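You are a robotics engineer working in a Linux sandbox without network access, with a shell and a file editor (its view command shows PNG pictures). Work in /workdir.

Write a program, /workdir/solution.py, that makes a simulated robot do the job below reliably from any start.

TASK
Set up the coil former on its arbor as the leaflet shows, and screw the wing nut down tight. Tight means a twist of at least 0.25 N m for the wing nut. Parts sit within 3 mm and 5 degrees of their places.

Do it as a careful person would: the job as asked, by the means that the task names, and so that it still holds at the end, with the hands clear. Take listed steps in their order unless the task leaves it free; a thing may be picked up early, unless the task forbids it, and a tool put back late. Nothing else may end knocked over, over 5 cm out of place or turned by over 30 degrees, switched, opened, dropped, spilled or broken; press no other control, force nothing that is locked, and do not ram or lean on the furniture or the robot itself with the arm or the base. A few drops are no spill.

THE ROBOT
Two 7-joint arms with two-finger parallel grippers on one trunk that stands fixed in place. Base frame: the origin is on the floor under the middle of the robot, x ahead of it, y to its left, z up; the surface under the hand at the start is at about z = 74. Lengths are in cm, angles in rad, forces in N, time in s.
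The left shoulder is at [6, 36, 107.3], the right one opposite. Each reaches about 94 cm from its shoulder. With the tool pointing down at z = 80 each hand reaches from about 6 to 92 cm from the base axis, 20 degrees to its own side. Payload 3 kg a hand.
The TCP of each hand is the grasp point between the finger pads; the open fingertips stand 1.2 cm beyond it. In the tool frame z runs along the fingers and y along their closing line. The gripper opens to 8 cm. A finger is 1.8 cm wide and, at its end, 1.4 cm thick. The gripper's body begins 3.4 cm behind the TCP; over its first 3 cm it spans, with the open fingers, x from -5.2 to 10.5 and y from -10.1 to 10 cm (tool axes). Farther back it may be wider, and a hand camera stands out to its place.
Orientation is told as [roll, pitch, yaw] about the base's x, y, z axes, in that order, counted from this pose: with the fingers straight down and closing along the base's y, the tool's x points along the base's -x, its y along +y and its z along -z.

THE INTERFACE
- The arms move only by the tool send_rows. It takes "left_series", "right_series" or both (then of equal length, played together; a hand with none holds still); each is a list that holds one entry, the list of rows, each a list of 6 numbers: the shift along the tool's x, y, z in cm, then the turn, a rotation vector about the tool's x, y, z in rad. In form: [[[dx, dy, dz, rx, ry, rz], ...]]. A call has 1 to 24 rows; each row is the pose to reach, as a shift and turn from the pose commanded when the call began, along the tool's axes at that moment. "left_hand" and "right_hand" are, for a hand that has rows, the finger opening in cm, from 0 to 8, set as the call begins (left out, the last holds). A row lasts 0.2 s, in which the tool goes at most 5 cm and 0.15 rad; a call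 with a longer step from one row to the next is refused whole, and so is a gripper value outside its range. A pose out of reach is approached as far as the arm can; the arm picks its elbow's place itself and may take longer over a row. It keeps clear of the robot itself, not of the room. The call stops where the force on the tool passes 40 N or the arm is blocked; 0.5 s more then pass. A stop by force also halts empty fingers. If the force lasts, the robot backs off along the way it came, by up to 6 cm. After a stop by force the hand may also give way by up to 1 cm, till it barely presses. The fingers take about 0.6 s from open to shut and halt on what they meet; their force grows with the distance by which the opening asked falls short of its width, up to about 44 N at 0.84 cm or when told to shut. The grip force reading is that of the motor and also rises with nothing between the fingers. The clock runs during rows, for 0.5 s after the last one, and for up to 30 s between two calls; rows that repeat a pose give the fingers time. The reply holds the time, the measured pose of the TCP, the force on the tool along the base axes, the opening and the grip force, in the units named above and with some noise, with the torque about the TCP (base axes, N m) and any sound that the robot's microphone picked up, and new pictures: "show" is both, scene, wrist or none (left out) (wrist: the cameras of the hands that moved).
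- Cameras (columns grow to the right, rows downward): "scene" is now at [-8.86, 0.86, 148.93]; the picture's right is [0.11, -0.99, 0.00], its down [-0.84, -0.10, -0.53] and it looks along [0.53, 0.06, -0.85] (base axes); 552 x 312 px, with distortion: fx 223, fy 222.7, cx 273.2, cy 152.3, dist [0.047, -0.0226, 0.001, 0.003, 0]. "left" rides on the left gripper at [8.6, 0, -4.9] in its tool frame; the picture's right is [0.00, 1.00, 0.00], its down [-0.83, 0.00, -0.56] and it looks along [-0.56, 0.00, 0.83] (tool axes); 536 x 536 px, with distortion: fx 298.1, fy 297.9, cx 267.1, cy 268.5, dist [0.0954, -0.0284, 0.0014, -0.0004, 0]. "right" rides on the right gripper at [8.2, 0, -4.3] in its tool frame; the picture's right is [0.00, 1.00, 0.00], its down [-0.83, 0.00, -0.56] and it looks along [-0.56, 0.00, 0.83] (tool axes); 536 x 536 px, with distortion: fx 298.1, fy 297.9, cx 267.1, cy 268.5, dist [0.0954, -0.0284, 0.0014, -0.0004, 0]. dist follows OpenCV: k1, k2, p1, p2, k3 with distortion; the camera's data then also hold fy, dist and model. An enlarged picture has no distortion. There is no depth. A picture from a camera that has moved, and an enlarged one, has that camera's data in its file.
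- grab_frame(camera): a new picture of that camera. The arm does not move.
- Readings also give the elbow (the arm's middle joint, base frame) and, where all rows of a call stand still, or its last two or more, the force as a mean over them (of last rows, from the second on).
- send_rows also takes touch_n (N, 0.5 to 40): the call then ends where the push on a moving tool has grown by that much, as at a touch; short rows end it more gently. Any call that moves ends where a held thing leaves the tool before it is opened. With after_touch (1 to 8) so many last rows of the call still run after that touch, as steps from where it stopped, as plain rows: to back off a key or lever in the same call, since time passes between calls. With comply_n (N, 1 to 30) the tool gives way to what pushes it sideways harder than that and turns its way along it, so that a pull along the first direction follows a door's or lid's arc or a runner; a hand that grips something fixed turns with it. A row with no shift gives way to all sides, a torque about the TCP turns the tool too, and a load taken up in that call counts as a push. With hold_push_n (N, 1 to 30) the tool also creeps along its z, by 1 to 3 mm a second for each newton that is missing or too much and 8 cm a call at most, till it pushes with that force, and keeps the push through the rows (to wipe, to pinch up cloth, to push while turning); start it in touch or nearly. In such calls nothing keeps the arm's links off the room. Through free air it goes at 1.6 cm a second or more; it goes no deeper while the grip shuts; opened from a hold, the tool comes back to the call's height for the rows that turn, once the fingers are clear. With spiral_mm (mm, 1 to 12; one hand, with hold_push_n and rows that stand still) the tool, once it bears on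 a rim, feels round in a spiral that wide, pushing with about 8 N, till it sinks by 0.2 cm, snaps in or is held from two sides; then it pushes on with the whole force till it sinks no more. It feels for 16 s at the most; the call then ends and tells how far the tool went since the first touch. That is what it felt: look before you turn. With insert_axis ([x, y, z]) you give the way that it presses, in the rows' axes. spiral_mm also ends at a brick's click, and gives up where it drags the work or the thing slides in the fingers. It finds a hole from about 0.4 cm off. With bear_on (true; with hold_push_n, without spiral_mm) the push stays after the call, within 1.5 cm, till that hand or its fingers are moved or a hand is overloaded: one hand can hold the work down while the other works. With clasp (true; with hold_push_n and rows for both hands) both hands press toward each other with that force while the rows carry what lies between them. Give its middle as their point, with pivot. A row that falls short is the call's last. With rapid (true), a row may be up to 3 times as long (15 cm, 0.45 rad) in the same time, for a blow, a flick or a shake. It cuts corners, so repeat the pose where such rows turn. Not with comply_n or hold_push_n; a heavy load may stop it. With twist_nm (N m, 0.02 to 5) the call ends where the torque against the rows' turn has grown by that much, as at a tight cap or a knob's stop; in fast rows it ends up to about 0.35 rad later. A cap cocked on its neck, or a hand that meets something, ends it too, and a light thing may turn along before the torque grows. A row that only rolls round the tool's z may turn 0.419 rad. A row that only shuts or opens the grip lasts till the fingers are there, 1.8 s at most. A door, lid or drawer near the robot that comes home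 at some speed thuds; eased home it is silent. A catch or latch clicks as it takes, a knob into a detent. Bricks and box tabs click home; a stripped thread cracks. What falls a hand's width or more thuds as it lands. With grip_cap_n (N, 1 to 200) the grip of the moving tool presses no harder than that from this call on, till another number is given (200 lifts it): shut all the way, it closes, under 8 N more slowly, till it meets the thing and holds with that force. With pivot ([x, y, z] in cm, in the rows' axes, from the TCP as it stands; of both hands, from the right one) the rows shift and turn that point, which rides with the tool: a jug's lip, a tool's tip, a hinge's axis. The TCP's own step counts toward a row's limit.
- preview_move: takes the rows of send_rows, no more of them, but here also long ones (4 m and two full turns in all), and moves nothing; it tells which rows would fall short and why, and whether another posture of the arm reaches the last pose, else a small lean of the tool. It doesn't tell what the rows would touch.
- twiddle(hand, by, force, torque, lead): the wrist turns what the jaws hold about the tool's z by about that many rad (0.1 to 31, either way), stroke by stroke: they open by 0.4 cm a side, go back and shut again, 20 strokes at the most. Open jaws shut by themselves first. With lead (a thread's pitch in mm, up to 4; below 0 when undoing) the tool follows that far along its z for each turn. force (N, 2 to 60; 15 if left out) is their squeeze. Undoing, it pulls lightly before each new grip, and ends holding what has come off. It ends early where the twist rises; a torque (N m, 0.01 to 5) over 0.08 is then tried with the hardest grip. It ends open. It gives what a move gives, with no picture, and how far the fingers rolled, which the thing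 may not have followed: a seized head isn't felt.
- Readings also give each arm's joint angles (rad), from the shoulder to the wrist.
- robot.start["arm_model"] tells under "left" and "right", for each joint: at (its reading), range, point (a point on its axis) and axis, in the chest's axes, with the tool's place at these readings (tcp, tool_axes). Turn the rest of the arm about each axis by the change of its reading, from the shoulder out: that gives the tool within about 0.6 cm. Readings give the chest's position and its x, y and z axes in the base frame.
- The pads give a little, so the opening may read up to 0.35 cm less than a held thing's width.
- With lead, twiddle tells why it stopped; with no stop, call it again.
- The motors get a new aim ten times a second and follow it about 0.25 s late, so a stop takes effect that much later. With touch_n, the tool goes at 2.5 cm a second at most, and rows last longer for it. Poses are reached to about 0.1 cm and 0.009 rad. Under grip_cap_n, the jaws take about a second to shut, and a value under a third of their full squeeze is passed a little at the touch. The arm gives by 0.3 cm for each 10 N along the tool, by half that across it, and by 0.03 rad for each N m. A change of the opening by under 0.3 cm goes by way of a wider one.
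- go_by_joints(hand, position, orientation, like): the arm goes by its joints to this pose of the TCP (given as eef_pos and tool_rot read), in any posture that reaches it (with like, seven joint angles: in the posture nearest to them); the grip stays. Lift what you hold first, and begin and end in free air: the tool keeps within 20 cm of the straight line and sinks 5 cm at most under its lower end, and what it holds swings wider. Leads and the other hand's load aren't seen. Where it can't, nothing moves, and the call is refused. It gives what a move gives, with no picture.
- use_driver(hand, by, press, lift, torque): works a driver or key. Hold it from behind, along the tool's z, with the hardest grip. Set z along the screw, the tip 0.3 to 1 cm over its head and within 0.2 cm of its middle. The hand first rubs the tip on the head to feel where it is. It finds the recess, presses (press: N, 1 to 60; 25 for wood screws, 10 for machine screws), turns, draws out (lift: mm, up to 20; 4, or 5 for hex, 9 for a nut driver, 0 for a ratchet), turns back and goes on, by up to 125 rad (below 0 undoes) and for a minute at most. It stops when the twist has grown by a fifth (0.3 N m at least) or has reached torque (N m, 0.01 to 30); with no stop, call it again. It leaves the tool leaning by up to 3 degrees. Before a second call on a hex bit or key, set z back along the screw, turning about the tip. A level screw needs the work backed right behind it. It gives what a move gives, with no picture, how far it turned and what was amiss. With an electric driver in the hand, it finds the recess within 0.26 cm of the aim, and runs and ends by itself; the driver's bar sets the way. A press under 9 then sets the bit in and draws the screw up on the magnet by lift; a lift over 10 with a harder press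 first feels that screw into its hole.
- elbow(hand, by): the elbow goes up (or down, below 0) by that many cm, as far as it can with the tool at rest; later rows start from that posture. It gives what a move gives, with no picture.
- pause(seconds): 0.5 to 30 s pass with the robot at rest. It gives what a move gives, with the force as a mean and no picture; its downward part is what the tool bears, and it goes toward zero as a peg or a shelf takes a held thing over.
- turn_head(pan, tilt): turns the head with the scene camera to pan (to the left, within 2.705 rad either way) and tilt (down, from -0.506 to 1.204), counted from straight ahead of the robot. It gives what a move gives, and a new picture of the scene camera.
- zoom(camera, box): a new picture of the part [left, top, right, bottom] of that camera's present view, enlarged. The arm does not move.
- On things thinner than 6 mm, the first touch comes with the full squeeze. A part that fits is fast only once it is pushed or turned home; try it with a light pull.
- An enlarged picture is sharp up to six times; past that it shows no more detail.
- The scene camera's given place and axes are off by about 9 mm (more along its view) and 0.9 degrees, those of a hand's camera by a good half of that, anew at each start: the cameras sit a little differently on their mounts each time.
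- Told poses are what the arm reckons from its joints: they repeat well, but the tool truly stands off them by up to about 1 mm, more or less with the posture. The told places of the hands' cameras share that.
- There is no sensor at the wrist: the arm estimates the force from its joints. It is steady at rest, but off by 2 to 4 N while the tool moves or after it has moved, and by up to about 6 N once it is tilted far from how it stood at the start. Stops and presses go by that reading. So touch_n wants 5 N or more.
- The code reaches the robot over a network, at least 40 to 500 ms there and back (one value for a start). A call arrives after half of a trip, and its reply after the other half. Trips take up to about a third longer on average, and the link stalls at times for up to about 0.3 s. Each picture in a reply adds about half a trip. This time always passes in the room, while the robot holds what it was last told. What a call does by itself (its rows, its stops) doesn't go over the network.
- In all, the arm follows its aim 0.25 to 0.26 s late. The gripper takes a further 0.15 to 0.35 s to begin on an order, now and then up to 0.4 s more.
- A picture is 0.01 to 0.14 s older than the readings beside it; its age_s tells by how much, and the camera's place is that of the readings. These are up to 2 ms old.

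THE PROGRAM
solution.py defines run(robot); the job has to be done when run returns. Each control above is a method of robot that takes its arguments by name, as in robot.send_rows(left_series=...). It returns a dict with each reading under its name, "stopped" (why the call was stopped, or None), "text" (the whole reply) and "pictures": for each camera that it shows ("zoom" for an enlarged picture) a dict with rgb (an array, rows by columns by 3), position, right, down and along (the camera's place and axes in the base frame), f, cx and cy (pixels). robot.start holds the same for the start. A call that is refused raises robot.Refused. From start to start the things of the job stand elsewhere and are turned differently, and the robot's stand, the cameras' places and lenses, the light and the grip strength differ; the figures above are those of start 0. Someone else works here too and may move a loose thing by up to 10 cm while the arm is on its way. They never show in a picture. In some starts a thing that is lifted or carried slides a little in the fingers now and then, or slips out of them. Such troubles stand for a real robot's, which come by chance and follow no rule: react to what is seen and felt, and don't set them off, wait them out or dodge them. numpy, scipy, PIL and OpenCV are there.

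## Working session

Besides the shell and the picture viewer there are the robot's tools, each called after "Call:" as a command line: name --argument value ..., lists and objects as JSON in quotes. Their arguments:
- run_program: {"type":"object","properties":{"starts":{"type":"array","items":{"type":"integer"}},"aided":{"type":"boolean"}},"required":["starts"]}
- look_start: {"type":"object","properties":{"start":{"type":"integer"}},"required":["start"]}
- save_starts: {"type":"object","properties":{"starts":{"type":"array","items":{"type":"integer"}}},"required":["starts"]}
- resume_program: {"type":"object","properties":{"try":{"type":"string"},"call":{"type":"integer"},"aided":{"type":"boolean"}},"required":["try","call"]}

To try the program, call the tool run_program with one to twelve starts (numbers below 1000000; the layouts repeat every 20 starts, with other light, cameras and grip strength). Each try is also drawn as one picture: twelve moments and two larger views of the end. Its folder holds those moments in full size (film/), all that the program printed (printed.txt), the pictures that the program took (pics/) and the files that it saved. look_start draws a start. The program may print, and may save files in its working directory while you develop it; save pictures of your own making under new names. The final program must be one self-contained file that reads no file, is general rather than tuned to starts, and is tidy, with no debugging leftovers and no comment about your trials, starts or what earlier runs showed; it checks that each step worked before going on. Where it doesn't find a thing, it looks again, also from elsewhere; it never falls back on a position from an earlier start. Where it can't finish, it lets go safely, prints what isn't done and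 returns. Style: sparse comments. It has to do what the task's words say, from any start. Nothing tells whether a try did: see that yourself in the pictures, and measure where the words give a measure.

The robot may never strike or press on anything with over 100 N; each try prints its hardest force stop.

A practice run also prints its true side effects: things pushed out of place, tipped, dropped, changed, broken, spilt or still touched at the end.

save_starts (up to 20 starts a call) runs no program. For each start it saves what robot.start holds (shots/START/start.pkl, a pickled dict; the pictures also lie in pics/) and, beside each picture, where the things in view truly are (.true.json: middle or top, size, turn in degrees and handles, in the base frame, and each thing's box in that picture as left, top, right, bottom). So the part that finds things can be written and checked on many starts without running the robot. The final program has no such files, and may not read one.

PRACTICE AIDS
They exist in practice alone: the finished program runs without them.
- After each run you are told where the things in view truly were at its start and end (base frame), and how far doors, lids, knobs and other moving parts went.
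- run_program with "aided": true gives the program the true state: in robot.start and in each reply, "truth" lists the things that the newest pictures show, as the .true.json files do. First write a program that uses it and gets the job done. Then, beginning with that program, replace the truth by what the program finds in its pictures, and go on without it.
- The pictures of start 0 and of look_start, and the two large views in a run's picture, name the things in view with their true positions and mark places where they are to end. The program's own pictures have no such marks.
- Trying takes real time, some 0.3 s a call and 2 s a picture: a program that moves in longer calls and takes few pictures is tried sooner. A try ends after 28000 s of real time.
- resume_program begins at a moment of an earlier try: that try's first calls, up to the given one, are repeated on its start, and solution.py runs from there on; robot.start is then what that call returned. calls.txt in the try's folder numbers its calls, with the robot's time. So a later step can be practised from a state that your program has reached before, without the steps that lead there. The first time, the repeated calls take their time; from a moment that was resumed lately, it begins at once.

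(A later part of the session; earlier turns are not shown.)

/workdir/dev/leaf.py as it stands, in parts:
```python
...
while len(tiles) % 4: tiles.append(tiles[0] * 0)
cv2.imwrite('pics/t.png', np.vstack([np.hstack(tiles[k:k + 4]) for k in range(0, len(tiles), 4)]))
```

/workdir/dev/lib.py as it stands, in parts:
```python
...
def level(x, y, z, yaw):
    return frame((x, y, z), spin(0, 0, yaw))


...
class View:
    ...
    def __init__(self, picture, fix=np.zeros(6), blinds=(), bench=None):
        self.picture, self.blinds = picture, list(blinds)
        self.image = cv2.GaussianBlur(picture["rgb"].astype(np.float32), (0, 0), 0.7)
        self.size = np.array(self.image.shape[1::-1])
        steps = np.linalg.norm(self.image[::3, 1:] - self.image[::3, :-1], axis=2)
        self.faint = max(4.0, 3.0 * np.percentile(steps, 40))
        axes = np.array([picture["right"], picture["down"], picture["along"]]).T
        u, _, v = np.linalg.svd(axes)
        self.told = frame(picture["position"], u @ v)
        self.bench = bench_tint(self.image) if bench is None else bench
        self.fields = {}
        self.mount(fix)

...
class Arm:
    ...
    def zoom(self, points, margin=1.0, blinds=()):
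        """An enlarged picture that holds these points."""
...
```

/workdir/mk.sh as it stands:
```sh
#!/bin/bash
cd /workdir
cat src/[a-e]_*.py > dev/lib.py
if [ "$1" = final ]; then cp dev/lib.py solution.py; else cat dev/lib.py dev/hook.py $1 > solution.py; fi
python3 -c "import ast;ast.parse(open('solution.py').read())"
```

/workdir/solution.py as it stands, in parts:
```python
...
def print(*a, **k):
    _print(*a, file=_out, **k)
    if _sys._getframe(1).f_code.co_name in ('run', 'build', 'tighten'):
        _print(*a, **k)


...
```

```bash
cd /workdir; python3 dev/tr.py runs/031_start69 262 284 | cut -c1-170; python3 dev/tr.py runs/031_start69 39 48 | cut -c1-170;  grep -h "EXAMINE" runs/031_*/trace.txt | cut -c1-90
```

```text
 #263 t380.1 r n3 {touch_n: 15} -> [ 0.09 -0.09 12.35] [-0.006, 0.0, 1.58] F[0.1, 3.4, 0.1] Mz 0.0 w5.33 g35.0 q3 -0.4 
 #264 t383.1 r n12 {touch_n: 18} -> [ 0.06 -0.1 9.19] [-0.006, 0.0, 1.58] F[-0.1, 2.9, 1.5] Mz 0.18 w5.33 g35.2 q3 -0.3 
 #265 t384.7 r n4 {h: 6.53} -> [ 0.06 -0.1 9.19] [-0.006, 0.0, 1.58] F[0.2, 3.5, 0.9] Mz 0.18 w6.54 g0.0 q3 -0.3 
 #266 t386.3 r n5 -> [ 0.12 -0.13 15.5 ] [-0.006, 0.0, 1.58] F[0.0, 1.7, -0.2] Mz -0.09 w6.54 g0.0 q3 -0.4 
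check_step (built 4 wall 720)
 #267 t387.5 r n2 {h: 8.0} -> [ 0.12 -0.13 15.5 ] [-0.006, 0.0, 1.58] F[0.1, 1.7, -0.9] Mz -0.03 w8.0 g0.1 q3 -0.4 
 f072_best_cheek sup 0.78 [-0.03 -0.01 8.48] yaw 0.01 tilt 0.00 moved [-0.03 -0.01 0.08] err [0.09 0.14 0.04] yaw 0.3 tt 0
pick collar (built 5 wall 724)
 #269 t390.1 r n9 -> [ 0.22 0.01 37.08] [-0.006, 0.0, 1.58] F[0.4, 2.4, -1.4] Mz -0.07 w8.0 g0.1 q3 -0.4 
 #270 t393.5 r n14 -> [ 44.22 -11.31 37.96] [0.007, 0.002, -0.005] F[1.2, 2.6, -1.1] Mz 0.16 w8.0 g0.1 q3 -0.5 
 #272 t398.4 l n21 {h: 5.199999999999999} -> [ 2.35 -12.41 20.18] [0.004, -0.002, -2.515] F[-2.7, -1.3, -1.5] Mz 0.09 w5.21 g0.1 q3 -1.7 
 #273 t399.8 l n6 {h: 5.199999999999999} -> [ 5.2 -12.08 19.25] [0.0, 0.003, -2.635] F[-1.0, -0.6, -1.2] Mz 0.1 w5.21 g0.1 q3 -1.6 
 #274 t400.6 l n8 -> [ 5.2 -11.97 19.21] [0.0, 0.003, -2.637] F[-2.4, 1.1, -1.6] Mz -0.09 w5.21 g0.0 q3 -1.6 
Trouble: the left hand did not get to its place (out of reach).
get_bearings (built 5 wall 748)
search (built 5 wall 748)
pick collar (built 5 wall 748)
 #275 t402.6 l n7 -> [ 5.23 -11.94 37.18] [0.003, 0.002, -2.636] F[-0.2, 1.5, -3.7] Mz 0.1 w5.21 g0.0 q3 -1.3 
 #276 t407.4 l n21 -> [-52.99 -11.11 38.08] [0.002, -0.002, -0.124] F[0.6, -1.3, -2.4] Mz 0.02 w5.21 g0.0 q3 -0.8 
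 #277 t408.4 l n2 -> [-55.99 -10.89 38.16] [-0.005, 0.002, 0.002] F[-0.7, 1.0, -3.2] Mz 0.09 w5.21 g0.0 q3 -0.8 
 preview left hand would fall short: row 3, 4, 5 (row 3: the arm would meet the robots body; short by 6.8 cm and 1.414 rad; another posture of the arm reaches the last po
 #280 t415.1 l n21 {h: 5.199999999999999} -> [ 7.35 -12.42 18.52] [-0.005, -0.002, -2.503] F[-1.0, 1.9, -2.0] Mz 0.02 w5.21 g0.0 q3 -0.5 
 #281 t416.4 l n4 {h: 5.199999999999999} -> [ 16.95 -12.6 15.6 ] [-0.005, 0.0, -2.885] F[0.1, 0.0, -2.0] Mz -0.11 w5.21 g0.1 q3 -0.4 
 #282 t418.6 l n4 -> [ 16.95 -12.6 8.54] [0.005, 0.004, -2.876] F[-1.1, 2.0, -0.5] Mz 0.04 w5.21 g0.1 q3 -0.3 
 f073_confirm_collar sup 0.89 [ 16.91 -12.69 0.05] yaw 1.57 tilt 0.00 moved [-0.1 -0.03 0. ] err [-0. 0.04 -0.08] yaw 76.0 tt 0
 #284 t420.0 l n3 -> [ 16.98 -12.67 6.54] [0.002, -0.004, -2.882] F[0.1, -0.5, -1.2] Mz -0.1 w5.21 g0.0 q3 -0.3 
 #39 t57.8 r n13 -> [ 0.41 -3.79 33.56] [0.002, 0.493, 0.002] F[1.8, 1.8, -1.8] Mz 0.2 w8.0 g0.1 q3 -0.2 
 f010_spot_cheek sup 0.67 [-22.03 -16.88 1.7 ] yaw 2.86 tilt 0.00 moved [-0.62 -0.56 1.7 ] err [ 0.13 0.15 -0.03] yaw -0.4 tt 0
 f011_spot_cheek sup 0.72 [-17.65 0.2 1.7 ] yaw 2.92 tilt 0.00 moved [-0.68 0.11 1.7 ] err [ 0.12 0.16 -0.03] yaw -0.5 tt 0
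 f012_spot_cheek sup 0.73 [-19.85 -8.34 1.7 ] yaw 2.89 tilt 0.00 moved [-0.75 -0.21 1.7 ] err [ 0.07 0.16 -0.03] yaw -0.4 tt 0
 f013_spot_large sup 0.72 [ 0.05 -9.85 0. ] yaw -2.80 tilt 0.00 moved [ 0.15 -0.03 0. ] err [ 0.05 0.07 -0.08] yaw -0.2 tt 0
 f014_spot_small sup 0.66 [20.2 0.2 0. ] yaw -2.80 tilt 0.00 moved [-0.03 -0.11 0. ] err [ 0.09 0.01 -0.08] yaw 0.3 tt 0
 f015_spot_collar sup 0.72 [ 16.94 -12.69 0. ] yaw 1.57 tilt 0.00 moved [0.02 0.06 0. ] err [ 0.1 0.08 -0.08] yaw 76.0 tt 0
 f016_spot_wing sup 0.71 [-3.61 8.05 0. ] yaw 2.52 tilt 0.00 moved [ 0.14 -0.12 0. ] err [ 0.16 0.12 -0.08] yaw -0.6 tt 0
search (built 0 wall 120)
relocate wing nut (built 0 wall 120)
pick wing nut (built 0 wall 120)
nudge wing nut (built 0 wall 121)
EXAMINE f039_examine_cheek True sup [0.74, 0.73, 0.74, 0.74, 0.74] [-6.7  -9.09  1.29] yaw
EXAMINE f041_examine_cheek True sup [0.79, 0.79, 0.79, 0.79, 0.79, 0.79] [  3.09 -17.97   
EXAMINE f046_examine_cheek True sup [0.76, 0.76, 0.76, 0.76, 0.76] [  0.33 -12.57   0.07] 
EXAMINE f019_examine_collar True sup [0.77, 0.78, 0.77, 0.78, 0.77, 0.77] [ 12.09 -11.97  
EXAMINE f028_examine_large True sup [0.83, 0.83, 0.83, 0.83, 0.83] [ 26.1  -12.26   0.03] 
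EXAMINE f024_examine_small True sup [0.76, 0.76, 0.76, 0.76, 0.76] [4.51 7.82 0.06] yaw -3
EXAMINE f027_examine_small True sup [0.72, 0.72, 0.72, 0.72, 0.72, 0.72] [11.96 -9.1   0.1
EXAMINE f019_examine_wing True sup [0.83, 0.83, 0.83, 0.83, 0.83, 0.83] [11.96 -6.02  0.1 
EXAMINE f019_examine_collar True sup [0.79, 0.8, 0.8, 0.79, 0.8, 0.79] [12.   -6.01  0.09]
EXAMINE f019_examine_wing True sup [0.8, 0.8, 0.8, 0.8, 0.8, 0.8] [-11.92  -6.01   0.05] y
EXAMINE f032_examine_large True sup [0.84, 0.84, 0.84, 0.84, 0.84] [22.48 -0.51  0.06] yaw
EXAMINE f044_examine_wing True sup [0.75, 0.75, 0.75, 0.75, 0.75] [10.14  1.53  1.07] yaw 
EXAMINE f046_examine_wing True sup [0.8, 0.81, 0.81, 0.81, 0.81] [15.94 -6.12  1.1 ] yaw 2
EXAMINE f048_examine_wing True sup [0.87, 0.86, 0.87, 0.86, 0.87, 0.87] [14.71 -5.4   1.06
EXAMINE f050_examine_wing True sup [0.33, 0.81, 0.81, 0.81, 0.81, 0.81] [15.12 -6.32  0.09
EXAMINE f024_examine_wing True sup [0.77, 0.77, 0.77, 0.77, 0.77] [-0.21  8.44  0.13] yaw 
EXAMINE f032_examine_wing True sup [0.74, 0.74, 0.74, 0.74, 0.74] [0.38 8.63 0.05] yaw -1.
EXAMINE f042_examine_wing True sup [0.77, 0.76, 0.76, 0.76, 0.77] [2.97 5.61 0.11] yaw 2.8
EXAMINE f049_examine_wing True sup [0.78, 0.78, 0.78, 0.78, 0.79] [7.31 6.26 0.1 ] yaw 2.5
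EXAMINE f052_examine_wing True sup [0.52, 0.73, 0.73, 0.73, 0.73, 0.73] [11.92 -6.06  0.08
```

```bash
cd /workdir; ./mk.sh final; rm -rf src_v8; cp -r src src_v8; wc -l solution.py; awk 'length > 120' solution.py | wc -l; grep -n "open(\|import \|truth\|print(" solution.py; grep -n "^ *#" solution.py; md5sum solution.py
```

```text
1652 solution.py
0
2:import contextlib
3:import functools
4:import heapq
5:import itertools
7:import cv2
8:import numpy as np
9:from scipy.spatial.transform import Rotation
1573:        print(f"The wing nut took a twist of {twist:.2f} N m.")
1629:                print(f"Trouble: {trouble}.")
1652:    print("Not done: " + ", ".join(left) + "." if left else "Done: the former is built and the wing nut is tight.")
16:# ---------------------------------------------------------------- geometry
215:# A tint is log(green / red), log(green / blue) less the bench's, and how far each strays.
243:# ---------------------------------------------------------------- vision
621:# ---------------------------------------------------------------- arms
832:# ---------------------------------------------------------------- parts and grasps
841:# How far a fit may stray along and about a part's axes.
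846:# The hand's pitch over the bench is bounded by its camera one way and by its wrist the other.
923:# ---------------------------------------------------------------- the workplace
1212:# ---------------------------------------------------------------- the job
1217:    # planning
1366:    # handling
1481:    # building
919b26f66245501622a4c1772c7ea869  solution.py
```

Call:
run_program --starts '[70,71,72,73,74,75,76,77,78,79,80,81]'

```text
start 70: the program ran to its end; ended at 583 s after 323 calls; force stops 0; side effects: none; picture: runs/032_start70/film.png
truly, at the start (base frame, cm): former cheek middle [56.8, 17.1, 75.9], turned -72.0 degrees; large former block middle [60.2, 5.4, 74.8], turned 167.0 degrees; former cheek middle [65.1, 20.1, 75.9], turned -70.0 degrees; small former block middle [59.6, -19.4, 74.8], turned -39.0 degrees; former cheek middle [73.3, 23.0, 75.9], turned -68.0 degrees; clamp collar middle [73.9, -12.6, 74.5], turned 1.0 degrees; wing nut middle [68.8, -21.9, 75.2], turned 67.0 degrees; cheek rest middle [65.1, 20.1, 74.8], turned -70.0 degrees
truly, at the end (base frame, cm): former cheek middle [71.0, -1.0, 80.5], turned -90.0 degrees; large former block middle [71.0, -1.0, 79.5], turned 90.0 degrees; former cheek middle [71.0, -1.0, 78.4], turned -90.0 degrees; small former block middle [71.0, -1.0, 81.6], turned -90.0 degrees; former cheek middle [71.0, -1.0, 82.6], turned -90.0 degrees; clamp collar middle [71.0, -1.0, 83.4], turned 6.0 degrees; wing nut middle [71.0, -1.0, 85.1], turned -19.0 degrees
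Trouble: the right hand did not get to its place (out of reach).
Trouble: the collar slipped out of the fingers.
The wing nut took a twist of 0.81 N m.
Done: the former is built and the wing nut is tight.

start 71: the program ran to its end; ended at 617 s after 392 calls; force stops 0; side effects: none; picture: runs/032_start71/film.png
truly, at the start (base frame, cm): former cheek middle [38.0, 14.1, 75.9], turned -89.0 degrees; large former block middle [44.1, -24.0, 74.8], turned 169.0 degrees; former cheek middle [46.8, 14.5, 75.9], turned -87.0 degrees; small former block middle [58.1, -22.1, 74.8], turned -145.0 degrees; former cheek middle [55.6, 14.9, 75.9], turned -85.0 degrees; clamp collar middle [46.1, 1.0, 74.5], turned 11.0 degrees; wing nut middle [48.3, -11.5, 75.2], turned 23.0 degrees; scrap tray middle [58.5, 38.0, 75.2], turned -90.0 degrees; clutch spindle middle [56.0, 52.3, 79.6], turned -90.0 degrees; cheek rest middle [46.8, 14.5, 74.8], turned -87.0 degrees; gear cover middle [56.0, 54.0, 79.8], turned -90.0 degrees; stripped gear middle [56.0, 54.7, 78.6], turned -90.0 degrees; coil former leaflet middle [78.9, 0.6, 87.3], turned -91.0 degrees; gearbox leaflet middle [78.4, 54.0, 87.3], turned -90.0 degrees
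truly, at the end (base frame, cm): former cheek middle [56.0, -1.0, 82.6], turned -90.0 degrees; large former block middle [56.0, -1.0, 79.5], turned -90.0 degrees; former cheek middle [56.0, -1.0, 80.5], turned -90.0 degrees; former cheek middle [56.0, -1.0, 78.4], turned -90.0 degrees; clamp collar middle [56.0, -1.0, 83.4], turned 7.0 degrees; wing nut middle [56.0, -1.0, 85.1], turned 7.0 degrees; gear cover middle [56.0, 54.0, 79.8], turned -90.0 degrees; clutch spindle middle [56.0, 52.3, 79.6], turned -90.0 degrees
Trouble: the cheek slipped out of the fingers.
Trouble: the fingers missed the cheek.
Trouble: the collar is not where it was.
The wing nut took a twist of 0.56 N m.
Done: the former is built and the wing nut is tight.

start 72: the program ran to its end; ended at 449 s after 261 calls; force stops 0; side effects: none; picture: runs/032_start72/film.png
truly, at the start (base frame, cm): former cheek middle [40.9, 15.1, 75.9], turned -80.0 degrees; large former block middle [38.7, -6.7, 74.8], turned 72.0 degrees; former cheek middle [49.5, 16.9, 75.9], turned -78.0 degrees; small former block middle [55.1, -8.3, 74.8], turned -103.0 degrees; former cheek middle [58.1, 18.7, 75.9], turned -76.0 degrees; clamp collar middle [46.7, -5.9, 74.5], turned 132.0 degrees; wing nut middle [36.6, -17.5, 75.2], turned -102.0 degrees; cheek rest middle [49.5, 16.9, 74.8], turned -78.0 degrees; coil former leaflet middle [77.7, 9.2, 87.3], turned -91.0 degrees; scrap tray middle [58.5, 43.0, 75.2], turned -90.0 degrees
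truly, at the end (base frame, cm): former cheek middle [56.0, 4.0, 82.6], turned -90.0 degrees; large former block middle [56.0, 4.0, 79.5], turned 90.0 degrees; former cheek middle [56.0, 4.0, 78.4], turned -90.0 degrees; small former block middle [56.0, 4.0, 81.6], turned -90.0 degrees; former cheek middle [56.0, 4.0, 80.5], turned -90.0 degrees; clamp collar middle [56.0, 4.0, 83.4], turned 132.0 degrees; wing nut middle [56.0, 4.0, 85.1], turned 178.0 degrees; gear cover middle [56.0, 59.0, 79.8], turned -90.0 degrees; scrap tray middle [58.5, 43.0, 75.2], turned -90.0 degrees
The wing nut took a twist of 0.71 N m.
Done: the former is built and the wing nut is tight.

start 73: the program ran to its end; ended at 464 s after 281 calls; force stops 0; side effects: none; picture: runs/032_start73/film.png
truly, at the start (base frame, cm): former cheek middle [54.3, 21.6, 75.9], turned -110.0 degrees; large former block middle [75.9, -19.8, 74.8], turned -116.0 degrees; former cheek middle [62.6, 18.9, 75.9], turned -108.0 degrees; small former block middle [57.4, -5.5, 74.8], turned -134.0 degrees; former cheek middle [71.0, 16.1, 75.9], turned -106.0 degrees; clamp collar middle [60.3, -13.8, 74.5], turned 106.0 degrees; wing nut middle [64.4, -25.1, 75.2], turned -22.0 degrees; cheek rest middle [62.6, 18.9, 74.8], turned -108.0 degrees; scrap tray middle [73.5, 38.0, 75.2], turned -90.0 degrees
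truly, at the end (base frame, cm): former cheek middle [71.0, -1.0, 82.6], turned -90.0 degrees; large former block middle [71.0, -1.0, 79.5], turned -90.0 degrees; former cheek middle [71.0, -1.0, 80.5], turned -90.0 degrees; small former block middle [71.0, -0.9, 81.6], turned -90.0 degrees; former cheek middle [71.0, -1.0, 78.4], turned -91.0 degrees; clamp collar middle [71.0, -0.9, 83.4], turned 106.0 degrees; wing nut middle [71.0, -1.0, 85.1], turned -81.0 degrees
Trouble: the small block is not where it was.
The wing nut took a twist of 0.87 N m.
Done: the former is built and the wing nut is tight.

start 74: the program ran to its end; ended at 525 s after 317 calls; force stops 0; side effects: none; picture: runs/032_start74/film.png
truly, at the start (base frame, cm): former cheek middle [35.6, 14.1, 75.9], turned -66.0 degrees; large former block middle [33.9, -4.1, 74.8], turned 144.0 degrees; former cheek middle [43.5, 17.9, 75.9], turned -64.0 degrees; small former block middle [42.1, -17.7, 74.8], turned 9.0 degrees; former cheek middle [51.5, 21.7, 75.9], turned -62.0 degrees; clamp collar middle [54.0, -0.8, 74.5], turned 50.0 degrees; wing nut middle [51.6, -10.7, 75.2], turned 90.0 degrees; clutch spindle middle [46.0, 52.3, 79.6], turned -90.0 degrees; gear cover middle [46.0, 54.0, 79.8], turned -90.0 degrees; coil former leaflet middle [68.4, -1.0, 87.3], turned -90.0 degrees; scrap tray middle [48.5, 38.0, 75.2], turned -90.0 degrees; stripped gear middle [46.0, 54.7, 78.6], turned -90.0 degrees; gearbox leaflet middle [68.3, 54.0, 87.3], turned -90.0 degrees; cheek rest middle [43.5, 17.9, 74.8], turned -64.0 degrees; new gear middle [47.0, 68.5, 77.0], turned -90.0 degrees; gear block middle [47.0, 68.5, 74.9], turned -90.0 degrees
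truly, at the end (base frame, cm): former cheek middle [46.0, -1.0, 78.4], turned -90.0 degrees; large former block middle [46.0, -1.0, 79.5], turned 90.0 degrees; former cheek middle [46.0, -1.0, 80.5], turned -90.0 degrees; small former block middle [46.0, -1.0, 81.6], turned 90.0 degrees; former cheek middle [46.0, -1.0, 82.6], turned -90.0 degrees; clamp collar middle [46.0, -1.0, 83.4], turned 103.0 degrees; wing nut middle [46.0, -1.0, 85.1], turned 25.0 degrees; gear cover middle [46.0, 54.0, 79.8], turned -90.0 degrees; scrap tray middle [48.5, 38.0, 75.2], turned -90.0 degrees; new gear middle [47.0, 68.5, 77.0], turned -90.0 degrees; gear block middle [47.0, 68.5, 74.9], turned -90.0 degrees; gearbox leaflet middle [68.3, 54.0, 87.3], turned -90.0 degrees
Trouble: the small block is not where it was.
The wing nut took a twist of 0.84 N m.
Done: the former is built and the wing nut is tight.

start 75: the program ran to its end; ended at 551 s after 311 calls; force stops 0; side effects: none; picture: runs/032_start75/film.png
truly, at the start (base frame, cm): former cheek middle [33.8, 32.7, 75.9], turned -83.0 degrees; large former block middle [45.1, -9.5, 74.8], turned 160.0 degrees; former cheek middle [42.5, 34.0, 75.9], turned -81.0 degrees; small former block middle [33.2, 21.0, 74.8], turned -169.0 degrees; former cheek middle [51.2, 35.4, 75.9], turned -79.0 degrees; clamp collar middle [42.7, 21.7, 74.5], turned -85.0 degrees; wing nut middle [34.4, 0.8, 75.2], turned 120.0 degrees; coil former leaflet middle [71.4, 11.4, 87.3], turned -91.0 degrees; clutch spindle middle [51.0, 67.3, 79.6], turned -90.0 degrees; gear cover middle [51.0, 69.0, 79.8], turned -90.0 degrees; scrap tray middle [53.5, 53.0, 75.2], turned -90.0 degrees; stripped gear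 middle [51.0, 69.7, 78.6], turned -90.0 degrees; cheek rest middle [42.5, 34.0, 74.8], turned -81.0 degrees; gearbox leaflet middle [73.4, 69.0, 87.3], turned -90.0 degrees
truly, at the end (base frame, cm): former cheek middle [51.0, 14.0, 82.6], turned -90.0 degrees; large former block middle [51.0, 14.0, 79.5], turned 90.0 degrees; former cheek middle [51.0, 14.0, 80.5], turned -90.0 degrees; small former block middle [51.0, 14.0, 81.6], turned -90.0 degrees; former cheek middle [51.0, 14.0, 78.4], turned -90.0 degrees; clamp collar middle [51.0, 14.0, 83.4], turned -85.0 degrees; wing nut middle [51.0, 14.0, 85.1], turned 51.0 degrees; gear cover middle [51.0, 69.0, 79.8], turned -90.0 degrees; cheek rest middle [42.5, 34.0, 74.8], turned -81.0 degrees; scrap tray middle [53.5, 53.0, 75.2], turned -90.0 degrees
Trouble: the large block slipped out of the fingers.
Trouble: the cheek slipped out of the fingers.
The wing nut took a twist of 0.76 N m.
Done: the former is built and the wing nut is tight.

start 76: the program ran to its end; ended at 542 s after 321 calls; force stops 0; side effects: none; picture: runs/032_start76/film.png
truly, at the start (base frame, cm): former cheek middle [34.4, 18.9, 75.9], turned -95.0 degrees; large former block middle [47.1, -20.7, 74.8], turned 60.0 degrees; former cheek middle [43.2, 18.4, 75.9], turned -93.0 degrees; small former block middle [58.9, -1.6, 74.8], turned 91.0 degrees; former cheek middle [52.0, 17.9, 75.9], turned -91.0 degrees; clamp collar middle [39.8, -5.0, 74.5], turned 104.0 degrees; wing nut middle [37.3, -21.1, 75.2], turned -178.0 degrees; cheek rest middle [43.2, 18.4, 74.8], turned -93.0 degrees; coil former leaflet middle [72.1, -3.0, 87.3], turned -91.0 degrees; scrap tray middle [53.5, 38.0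, 75.2], turned -90.0 degrees; clutch spindle middle [51.0, 52.3, 79.6], turned -90.0 degrees; gear cover middle [51.0, 54.0, 79.8], turned -90.0 degrees; stripped gear middle [51.0, 54.7, 78.6], turned -90.0 degrees
truly, at the end (base frame, cm): former cheek middle [51.0, -1.0, 82.6], turned -90.0 degrees; large former block middle [51.0, -1.0, 79.5], turned 90.0 degrees; former cheek middle [51.0, -1.0, 80.5], turned -90.0 degrees; small former block middle [51.0, -1.0, 81.6], turned 90.0 degrees; former cheek middle [51.0, -1.0, 78.4], turned -90.0 degrees; clamp collar middle [51.0, -1.0, 83.4], turned 104.0 degrees; wing nut middle [51.0, -1.0, 85.1], turned 86.0 degrees; gear cover middle [51.0, 54.0, 79.8], turned -90.0 degrees; scrap tray middle [53.5, 38.0, 75.2], turned -90.0 degrees; new gear middle [52.0, 68.5, 77.0], turned -90.0 degrees; gear block middle [52.0, 68.5, 74.9], turned -90.0 degrees
Trouble: the wing nut is not where it was.
The wing nut took a twist of 0.82 N m.
Done: the former is built and the wing nut is tight.

start 77: the program ran to its end; ended at 755 s after 396 calls; force stops 0; side effects: none; picture: runs/032_start77/film.png
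truly, at the start (base frame, cm): former cheek middle [43.1, 19.7, 75.9], turned -90.0 degrees; large former block middle [41.0, -11.2, 74.8], turned -149.0 degrees; former cheek middle [51.9, 20.1, 75.9], turned -88.0 degrees; small former block middle [47.0, -23.4, 74.8], turned -82.0 degrees; former cheek middle [60.7, 20.4, 75.9], turned -86.0 degrees; clamp collar middle [43.7, 5.6, 74.5], turned 87.0 degrees; wing nut middle [60.2, 9.8, 75.2], turned 63.0 degrees; clutch spindle middle [56.0, 52.3, 79.6], turned -90.0 degrees; gear cover middle [56.0, 54.0, 79.8], turned -90.0 degrees; stripped gear middle [56.0, 54.7, 78.6], turned -90.0 degrees; scrap tray middle [58.5, 38.0, 75.2], turned -90.0 degrees; gearbox leaflet middle [78.4, 54.0, 87.3], turned -90.0 degrees; new gear middle [57.0, 68.5, 77.0], turned -90.0 degrees; cheek rest middle [51.9, 20.1, 74.8], turned -88.0 degrees; gear block middle [57.0, 68.5, 74.9], turned -90.0 degrees
truly, at the end (base frame, cm): former cheek middle [56.0, -1.0, 82.6], turned -90.0 degrees; large former block middle [56.0, -1.0, 79.5], turned -90.0 degrees; former cheek middle [56.0, -1.0, 78.4], turned -90.0 degrees; former cheek middle [56.0, -1.0, 80.5], turned -90.0 degrees; clamp collar middle [56.0, -1.0, 83.4], turned 87.0 degrees; wing nut middle [56.0, -1.0, 85.1], turned -123.0 degrees; gear cover middle [56.0, 54.0, 79.8], turned -90.0 degrees
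Trouble: the wing nut slipped out of the fingers.
The wing nut took a twist of 0.53 N m.
Done: the former is built and the wing nut is tight.

start 78: the program ran to its end; ended at 481 s after 279 calls; force stops 0; side effects: none; picture: runs/032_start78/film.png
truly, at the start (base frame, cm): former cheek middle [62.7, 17.2, 75.9], turned -132.0 degrees; large former block middle [52.5, 8.8, 74.8], turned -45.0 degrees; former cheek middle [69.4, 11.5, 75.9], turned -130.0 degrees; small former block middle [39.0, -4.5, 74.8], turned 116.0 degrees; former cheek middle [76.2, 5.9, 75.9], turned -128.0 degrees; clamp collar middle [60.1, -14.6, 74.5], turned 53.0 degrees; wing nut middle [47.5, -12.2, 75.2], turned 110.0 degrees; coil former leaflet middle [79.2, -15.6, 87.3], turned -134.0 degrees; cheek rest middle [69.4, 11.5, 74.8], turned -130.0 degrees
truly, at the end (base frame, cm): former cheek middle [63.6, -1.4, 82.6], turned -135.0 degrees; former cheek middle [63.6, -1.4, 78.4], turned -135.0 degrees; small former block middle [63.6, -1.4, 81.6], turned 45.0 degrees; former cheek middle [63.6, -1.4, 80.5], turned -135.0 degrees; clamp collar middle [63.7, -1.4, 83.4], turned 55.0 degrees; wing nut middle [63.6, -1.4, 85.1], turned 34.0 degrees
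Trouble: the small block is not where it was.
The wing nut took a twist of 0.68 N m.
Done: the former is built and the wing nut is tight.

start 79: the program ran to its end; ended at 474 s after 279 calls; force stops 0; side effects: none; picture: runs/032_start79/film.png
truly, at the start (base frame, cm): former cheek middle [34.0, 15.3, 75.9], turned -80.0 degrees; large former block middle [34.2, -8.3, 74.8], turned 40.0 degrees; former cheek middle [42.6, 17.2, 75.9], turned -78.0 degrees; small former block middle [37.2, -21.6, 74.8], turned -88.0 degrees; former cheek middle [51.2, 19.0, 75.9], turned -76.0 degrees; clamp collar middle [54.5, 5.1, 74.5], turned -113.0 degrees; wing nut middle [54.7, -9.6, 75.2], turned 88.0 degrees; gearbox leaflet middle [68.4, 54.0, 87.3], turned -90.0 degrees; clutch spindle middle [46.0, 52.3, 79.6], turned -90.0 degrees; gear cover middle [46.0, 54.0, 79.8], turned -90.0 degrees; scrap tray middle [48.5, 38.0, 75.2], turned -90.0 degrees; stripped gear middle [46.0, 54.7, 78.6], turned -90.0 degrees; coil former leaflet middle [68.4, -1.0, 87.3], turned -90.0 degrees; cheek rest middle [42.6, 17.2, 74.8], turned -78.0 degrees; new gear middle [47.0, 68.5, 77.0], turned -90.0 degrees; gear block middle [47.0, 68.5, 74.9], turned -90.0 degrees
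truly, at the end (base frame, cm): former cheek middle [46.0, -1.0, 80.5], turned -90.0 degrees; large former block middle [46.0, -1.0, 79.5], turned 90.0 degrees; former cheek middle [46.0, -1.0, 78.4], turned -90.0 degrees; small former block middle [46.0, -1.0, 81.6], turned -90.0 degrees; former cheek middle [46.0, -1.0, 82.6], turned -90.0 degrees; clamp collar middle [46.0, -1.0, 83.4], turned -113.0 degrees; wing nut middle [46.0, -1.0, 85.1], turned 5.0 degrees; gear cover middle [46.0, 54.0, 79.8], turned -90.0 degrees; scrap tray middle [48.5, 38.0, 75.2], turned -90.0 degrees; new gear middle [47.0, 68.5, 77.0], turned -90.0 degrees; gear block middle [47.0, 68.5, 74.9], turned -90.0 degrees; gearbox leaflet middle [68.4, 54.0, 87.3], turned -90.0 degrees
The wing nut took a twist of 0.75 N m.
Done: the former is built and the wing nut is tight.

start 80: the program ran to its end; ended at 496 s after 292 calls; force stops 0; side effects: none; picture: runs/032_start80/film.png
truly, at the start (base frame, cm): former cheek middle [29.2, 18.9, 75.9], turned -75.0 degrees; large former block middle [27.2, -18.4, 74.8], turned -7.0 degrees; former cheek middle [37.6, 21.5, 75.9], turned -73.0 degrees; small former block middle [28.3, 3.8, 74.8], turned 55.0 degrees; former cheek middle [46.0, 24.2, 75.9], turned -71.0 degrees; clamp collar middle [53.6, 3.3, 74.5], turned 94.0 degrees; wing nut middle [41.3, -17.9, 75.2], turned -123.0 degrees; scrap tray middle [48.5, 43.0, 75.2], turned -90.0 degrees; cheek rest middle [37.6, 21.5, 74.8], turned -73.0 degrees; clutch spindle middle [46.0, 57.3, 79.6], turned -90.0 degrees; gear cover middle [46.0, 59.0, 79.8], turned -90.0 degrees; stripped gear middle [46.0, 59.7, 78.6], turned -90.0 degrees; coil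 former leaflet middle [67.2, 3.8, 87.3], turned -91.0 degrees; gearbox leaflet middle [68.4, 59.0, 87.3], turned -90.0 degrees
truly, at the end (base frame, cm): former cheek middle [46.0, 4.0, 82.6], turned -90.0 degrees; large former block middle [46.0, 4.0, 79.5], turned -90.0 degrees; former cheek middle [46.0, 4.0, 78.4], turned -90.0 degrees; small former block middle [46.0, 4.0, 81.6], turned 90.0 degrees; former cheek middle [46.0, 4.0, 80.5], turned -90.0 degrees; clamp collar middle [46.0, 4.0, 83.4], turned 93.0 degrees; wing nut middle [46.0, 4.0, 85.1], turned -163.0 degrees; gear cover middle [46.0, 59.0, 79.8], turned -90.0 degrees; clutch spindle middle [46.0, 57.3, 79.6], turned -90.0 degrees; scrap tray middle [48.5, 43.0, 75.2], turned -90.0 degrees; new gear middle [47.0, 73.5, 77.0], turned -90.0 degrees
The wing nut took a twist of 0.65 N m.
Done: the former is built and the wing nut is tight.

start 81: the program ran to its end; ended at 441 s after 264 calls; force stops 0; side effects: none; picture: runs/032_start81/film.png
truly, at the start (base frame, cm): former cheek middle [43.9, 28.0, 75.9], turned -84.0 degrees; large former block middle [57.5, -7.9, 74.8], turned 113.0 degrees; former cheek middle [52.6, 29.2, 75.9], turned -82.0 degrees; small former block middle [43.2, 7.5, 74.8], turned 4.0 degrees; former cheek middle [61.3, 30.3, 75.9], turned -80.0 degrees; clamp collar middle [52.5, 3.5, 74.5], turned -82.0 degrees; wing nut middle [47.3, -5.2, 75.2], turned -150.0 degrees; coil former leaflet middle [78.3, 12.1, 87.3], turned -88.0 degrees; scrap tray middle [58.5, 53.0, 75.2], turned -90.0 degrees; clutch spindle middle [56.0, 67.3, 79.6], turned -90.0 degrees; gear cover middle [56.0, 69.0, 79.8], turned -90.0 degrees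; cheek rest middle [52.6, 29.2, 74.8], turned -82.0 degrees; stripped gear middle [56.0, 69.7, 78.6], turned -90.0 degrees
truly, at the end (base frame, cm): former cheek middle [56.0, 14.0, 82.6], turned -90.0 degrees; large former block middle [56.0, 14.0, 79.5], turned 90.0 degrees; former cheek middle [56.0, 14.0, 78.4], turned -90.0 degrees; small former block middle [56.0, 14.0, 81.6], turned -90.0 degrees; former cheek middle [56.0, 14.0, 80.5], turned -90.0 degrees; clamp collar middle [56.0, 14.0, 83.4], turned -83.0 degrees; wing nut middle [56.0, 14.0, 85.1], turned -169.0 degrees; gear cover middle [56.0, 69.0, 79.8], turned -90.0 degrees; scrap tray middle [58.5, 53.0, 75.2], turned -90.0 degrees
The wing nut took a twist of 0.78 N m.
Done: the former is built and the wing nut is tight.
```

```bash
cd /workdir; md5sum solution.py runs/032_start81/solution.py; cat > dev/endcheck.py <<'EOF'
import sys, glob, json; sys.path.insert(0, 'dev')
from lib import *
# the pictures taken from above the arbor just after each block was let go
rows = []
for s, arbor in [(71, level(56, -1, 74, -np.pi / 2)), (77, level(56, -1, 74, -np.pi / 2)), (78, level(63.6, -1.4, 74, -3 * np.pi / 4))]:
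    hits = []
    for f in sorted(glob.glob(f'runs/032_start{s}/pics/*zoom.json')):
        j = json.load(open(f)); p = np.array(j['position'])
        if np.linalg.norm(p[:2] - arbor[:2, 3]) < 13 and 93 < p[2] < 96: hits.append(f)
    print(s, [h[-13:-10] for h in hits])
    tiles = [cv2.resize(cv2.imread(h[:-4] + 'png'), (240, 240)) for h in hits[:7]]
    for t, h in zip(tiles, hits): cv2.putText(t, f'{s} #{h[-13:-10]}', (4, 16), 0, 0.5, (0, 255, 255), 1)
    rows.append(np.hstack(tiles + [np.zeros((240, 240, 3), np.uint8)] * (7 - len(tiles))))
cv2.imwrite('pics/t.png', np.vstack(rows))
EOF
python3 dev/endcheck.py
```

```text
919b26f66245501622a4c1772c7ea869  solution.py
919b26f66245501622a4c1772c7ea869  runs/032_start81/solution.py
71 ['075', '097', '121', '156', '262', '301']
77 ['079', '091', '100', '123', '142', '160', '178']
78 ['081', '101', '123', '164', '181', '200']
```

View /workdir/pics/t.png

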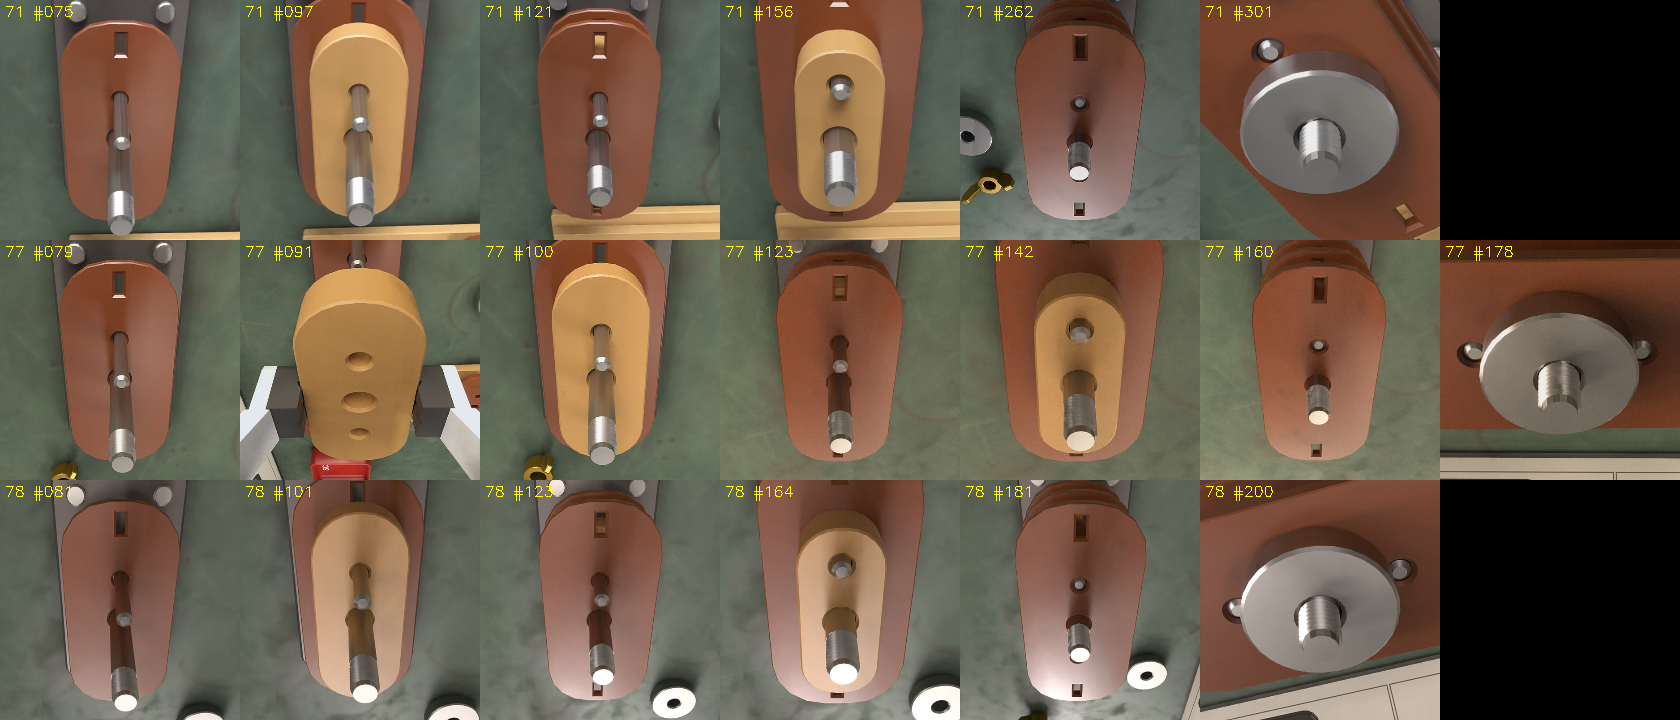

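View /workdir/runs/032_start77/film.png

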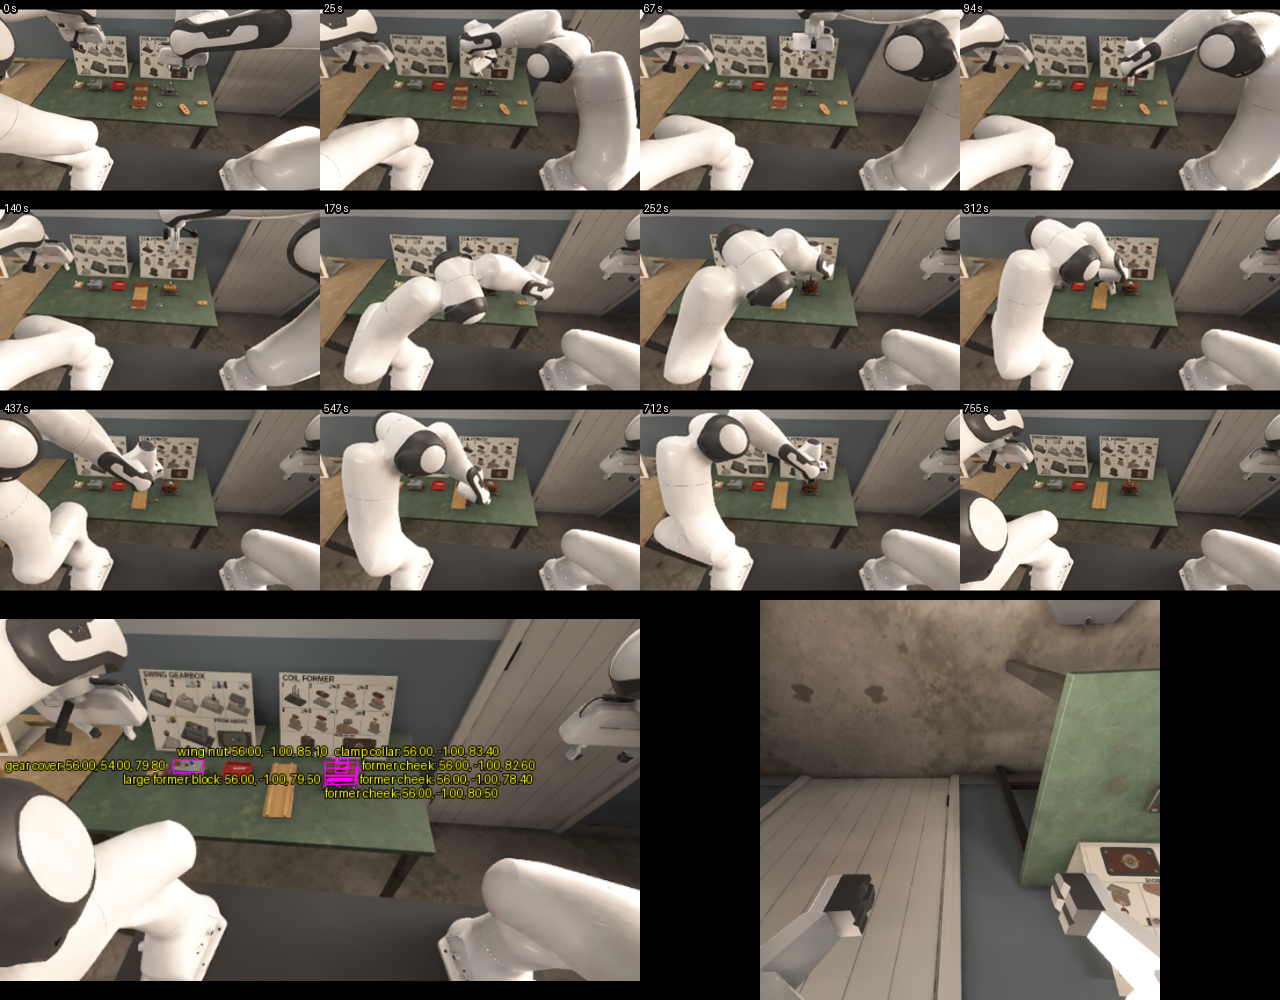

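```bash
cd /workdir && md5sum solution.py && wc -l solution.py && python3 -m py_compile solution.py && echo compiled && grep -nE "open\(|truth|pickle|imwrite|\.save\(" solution.py || true
```

```text
919b26f66245501622a4c1772c7ea869  solution.py
1652 solution.py
compiled
```

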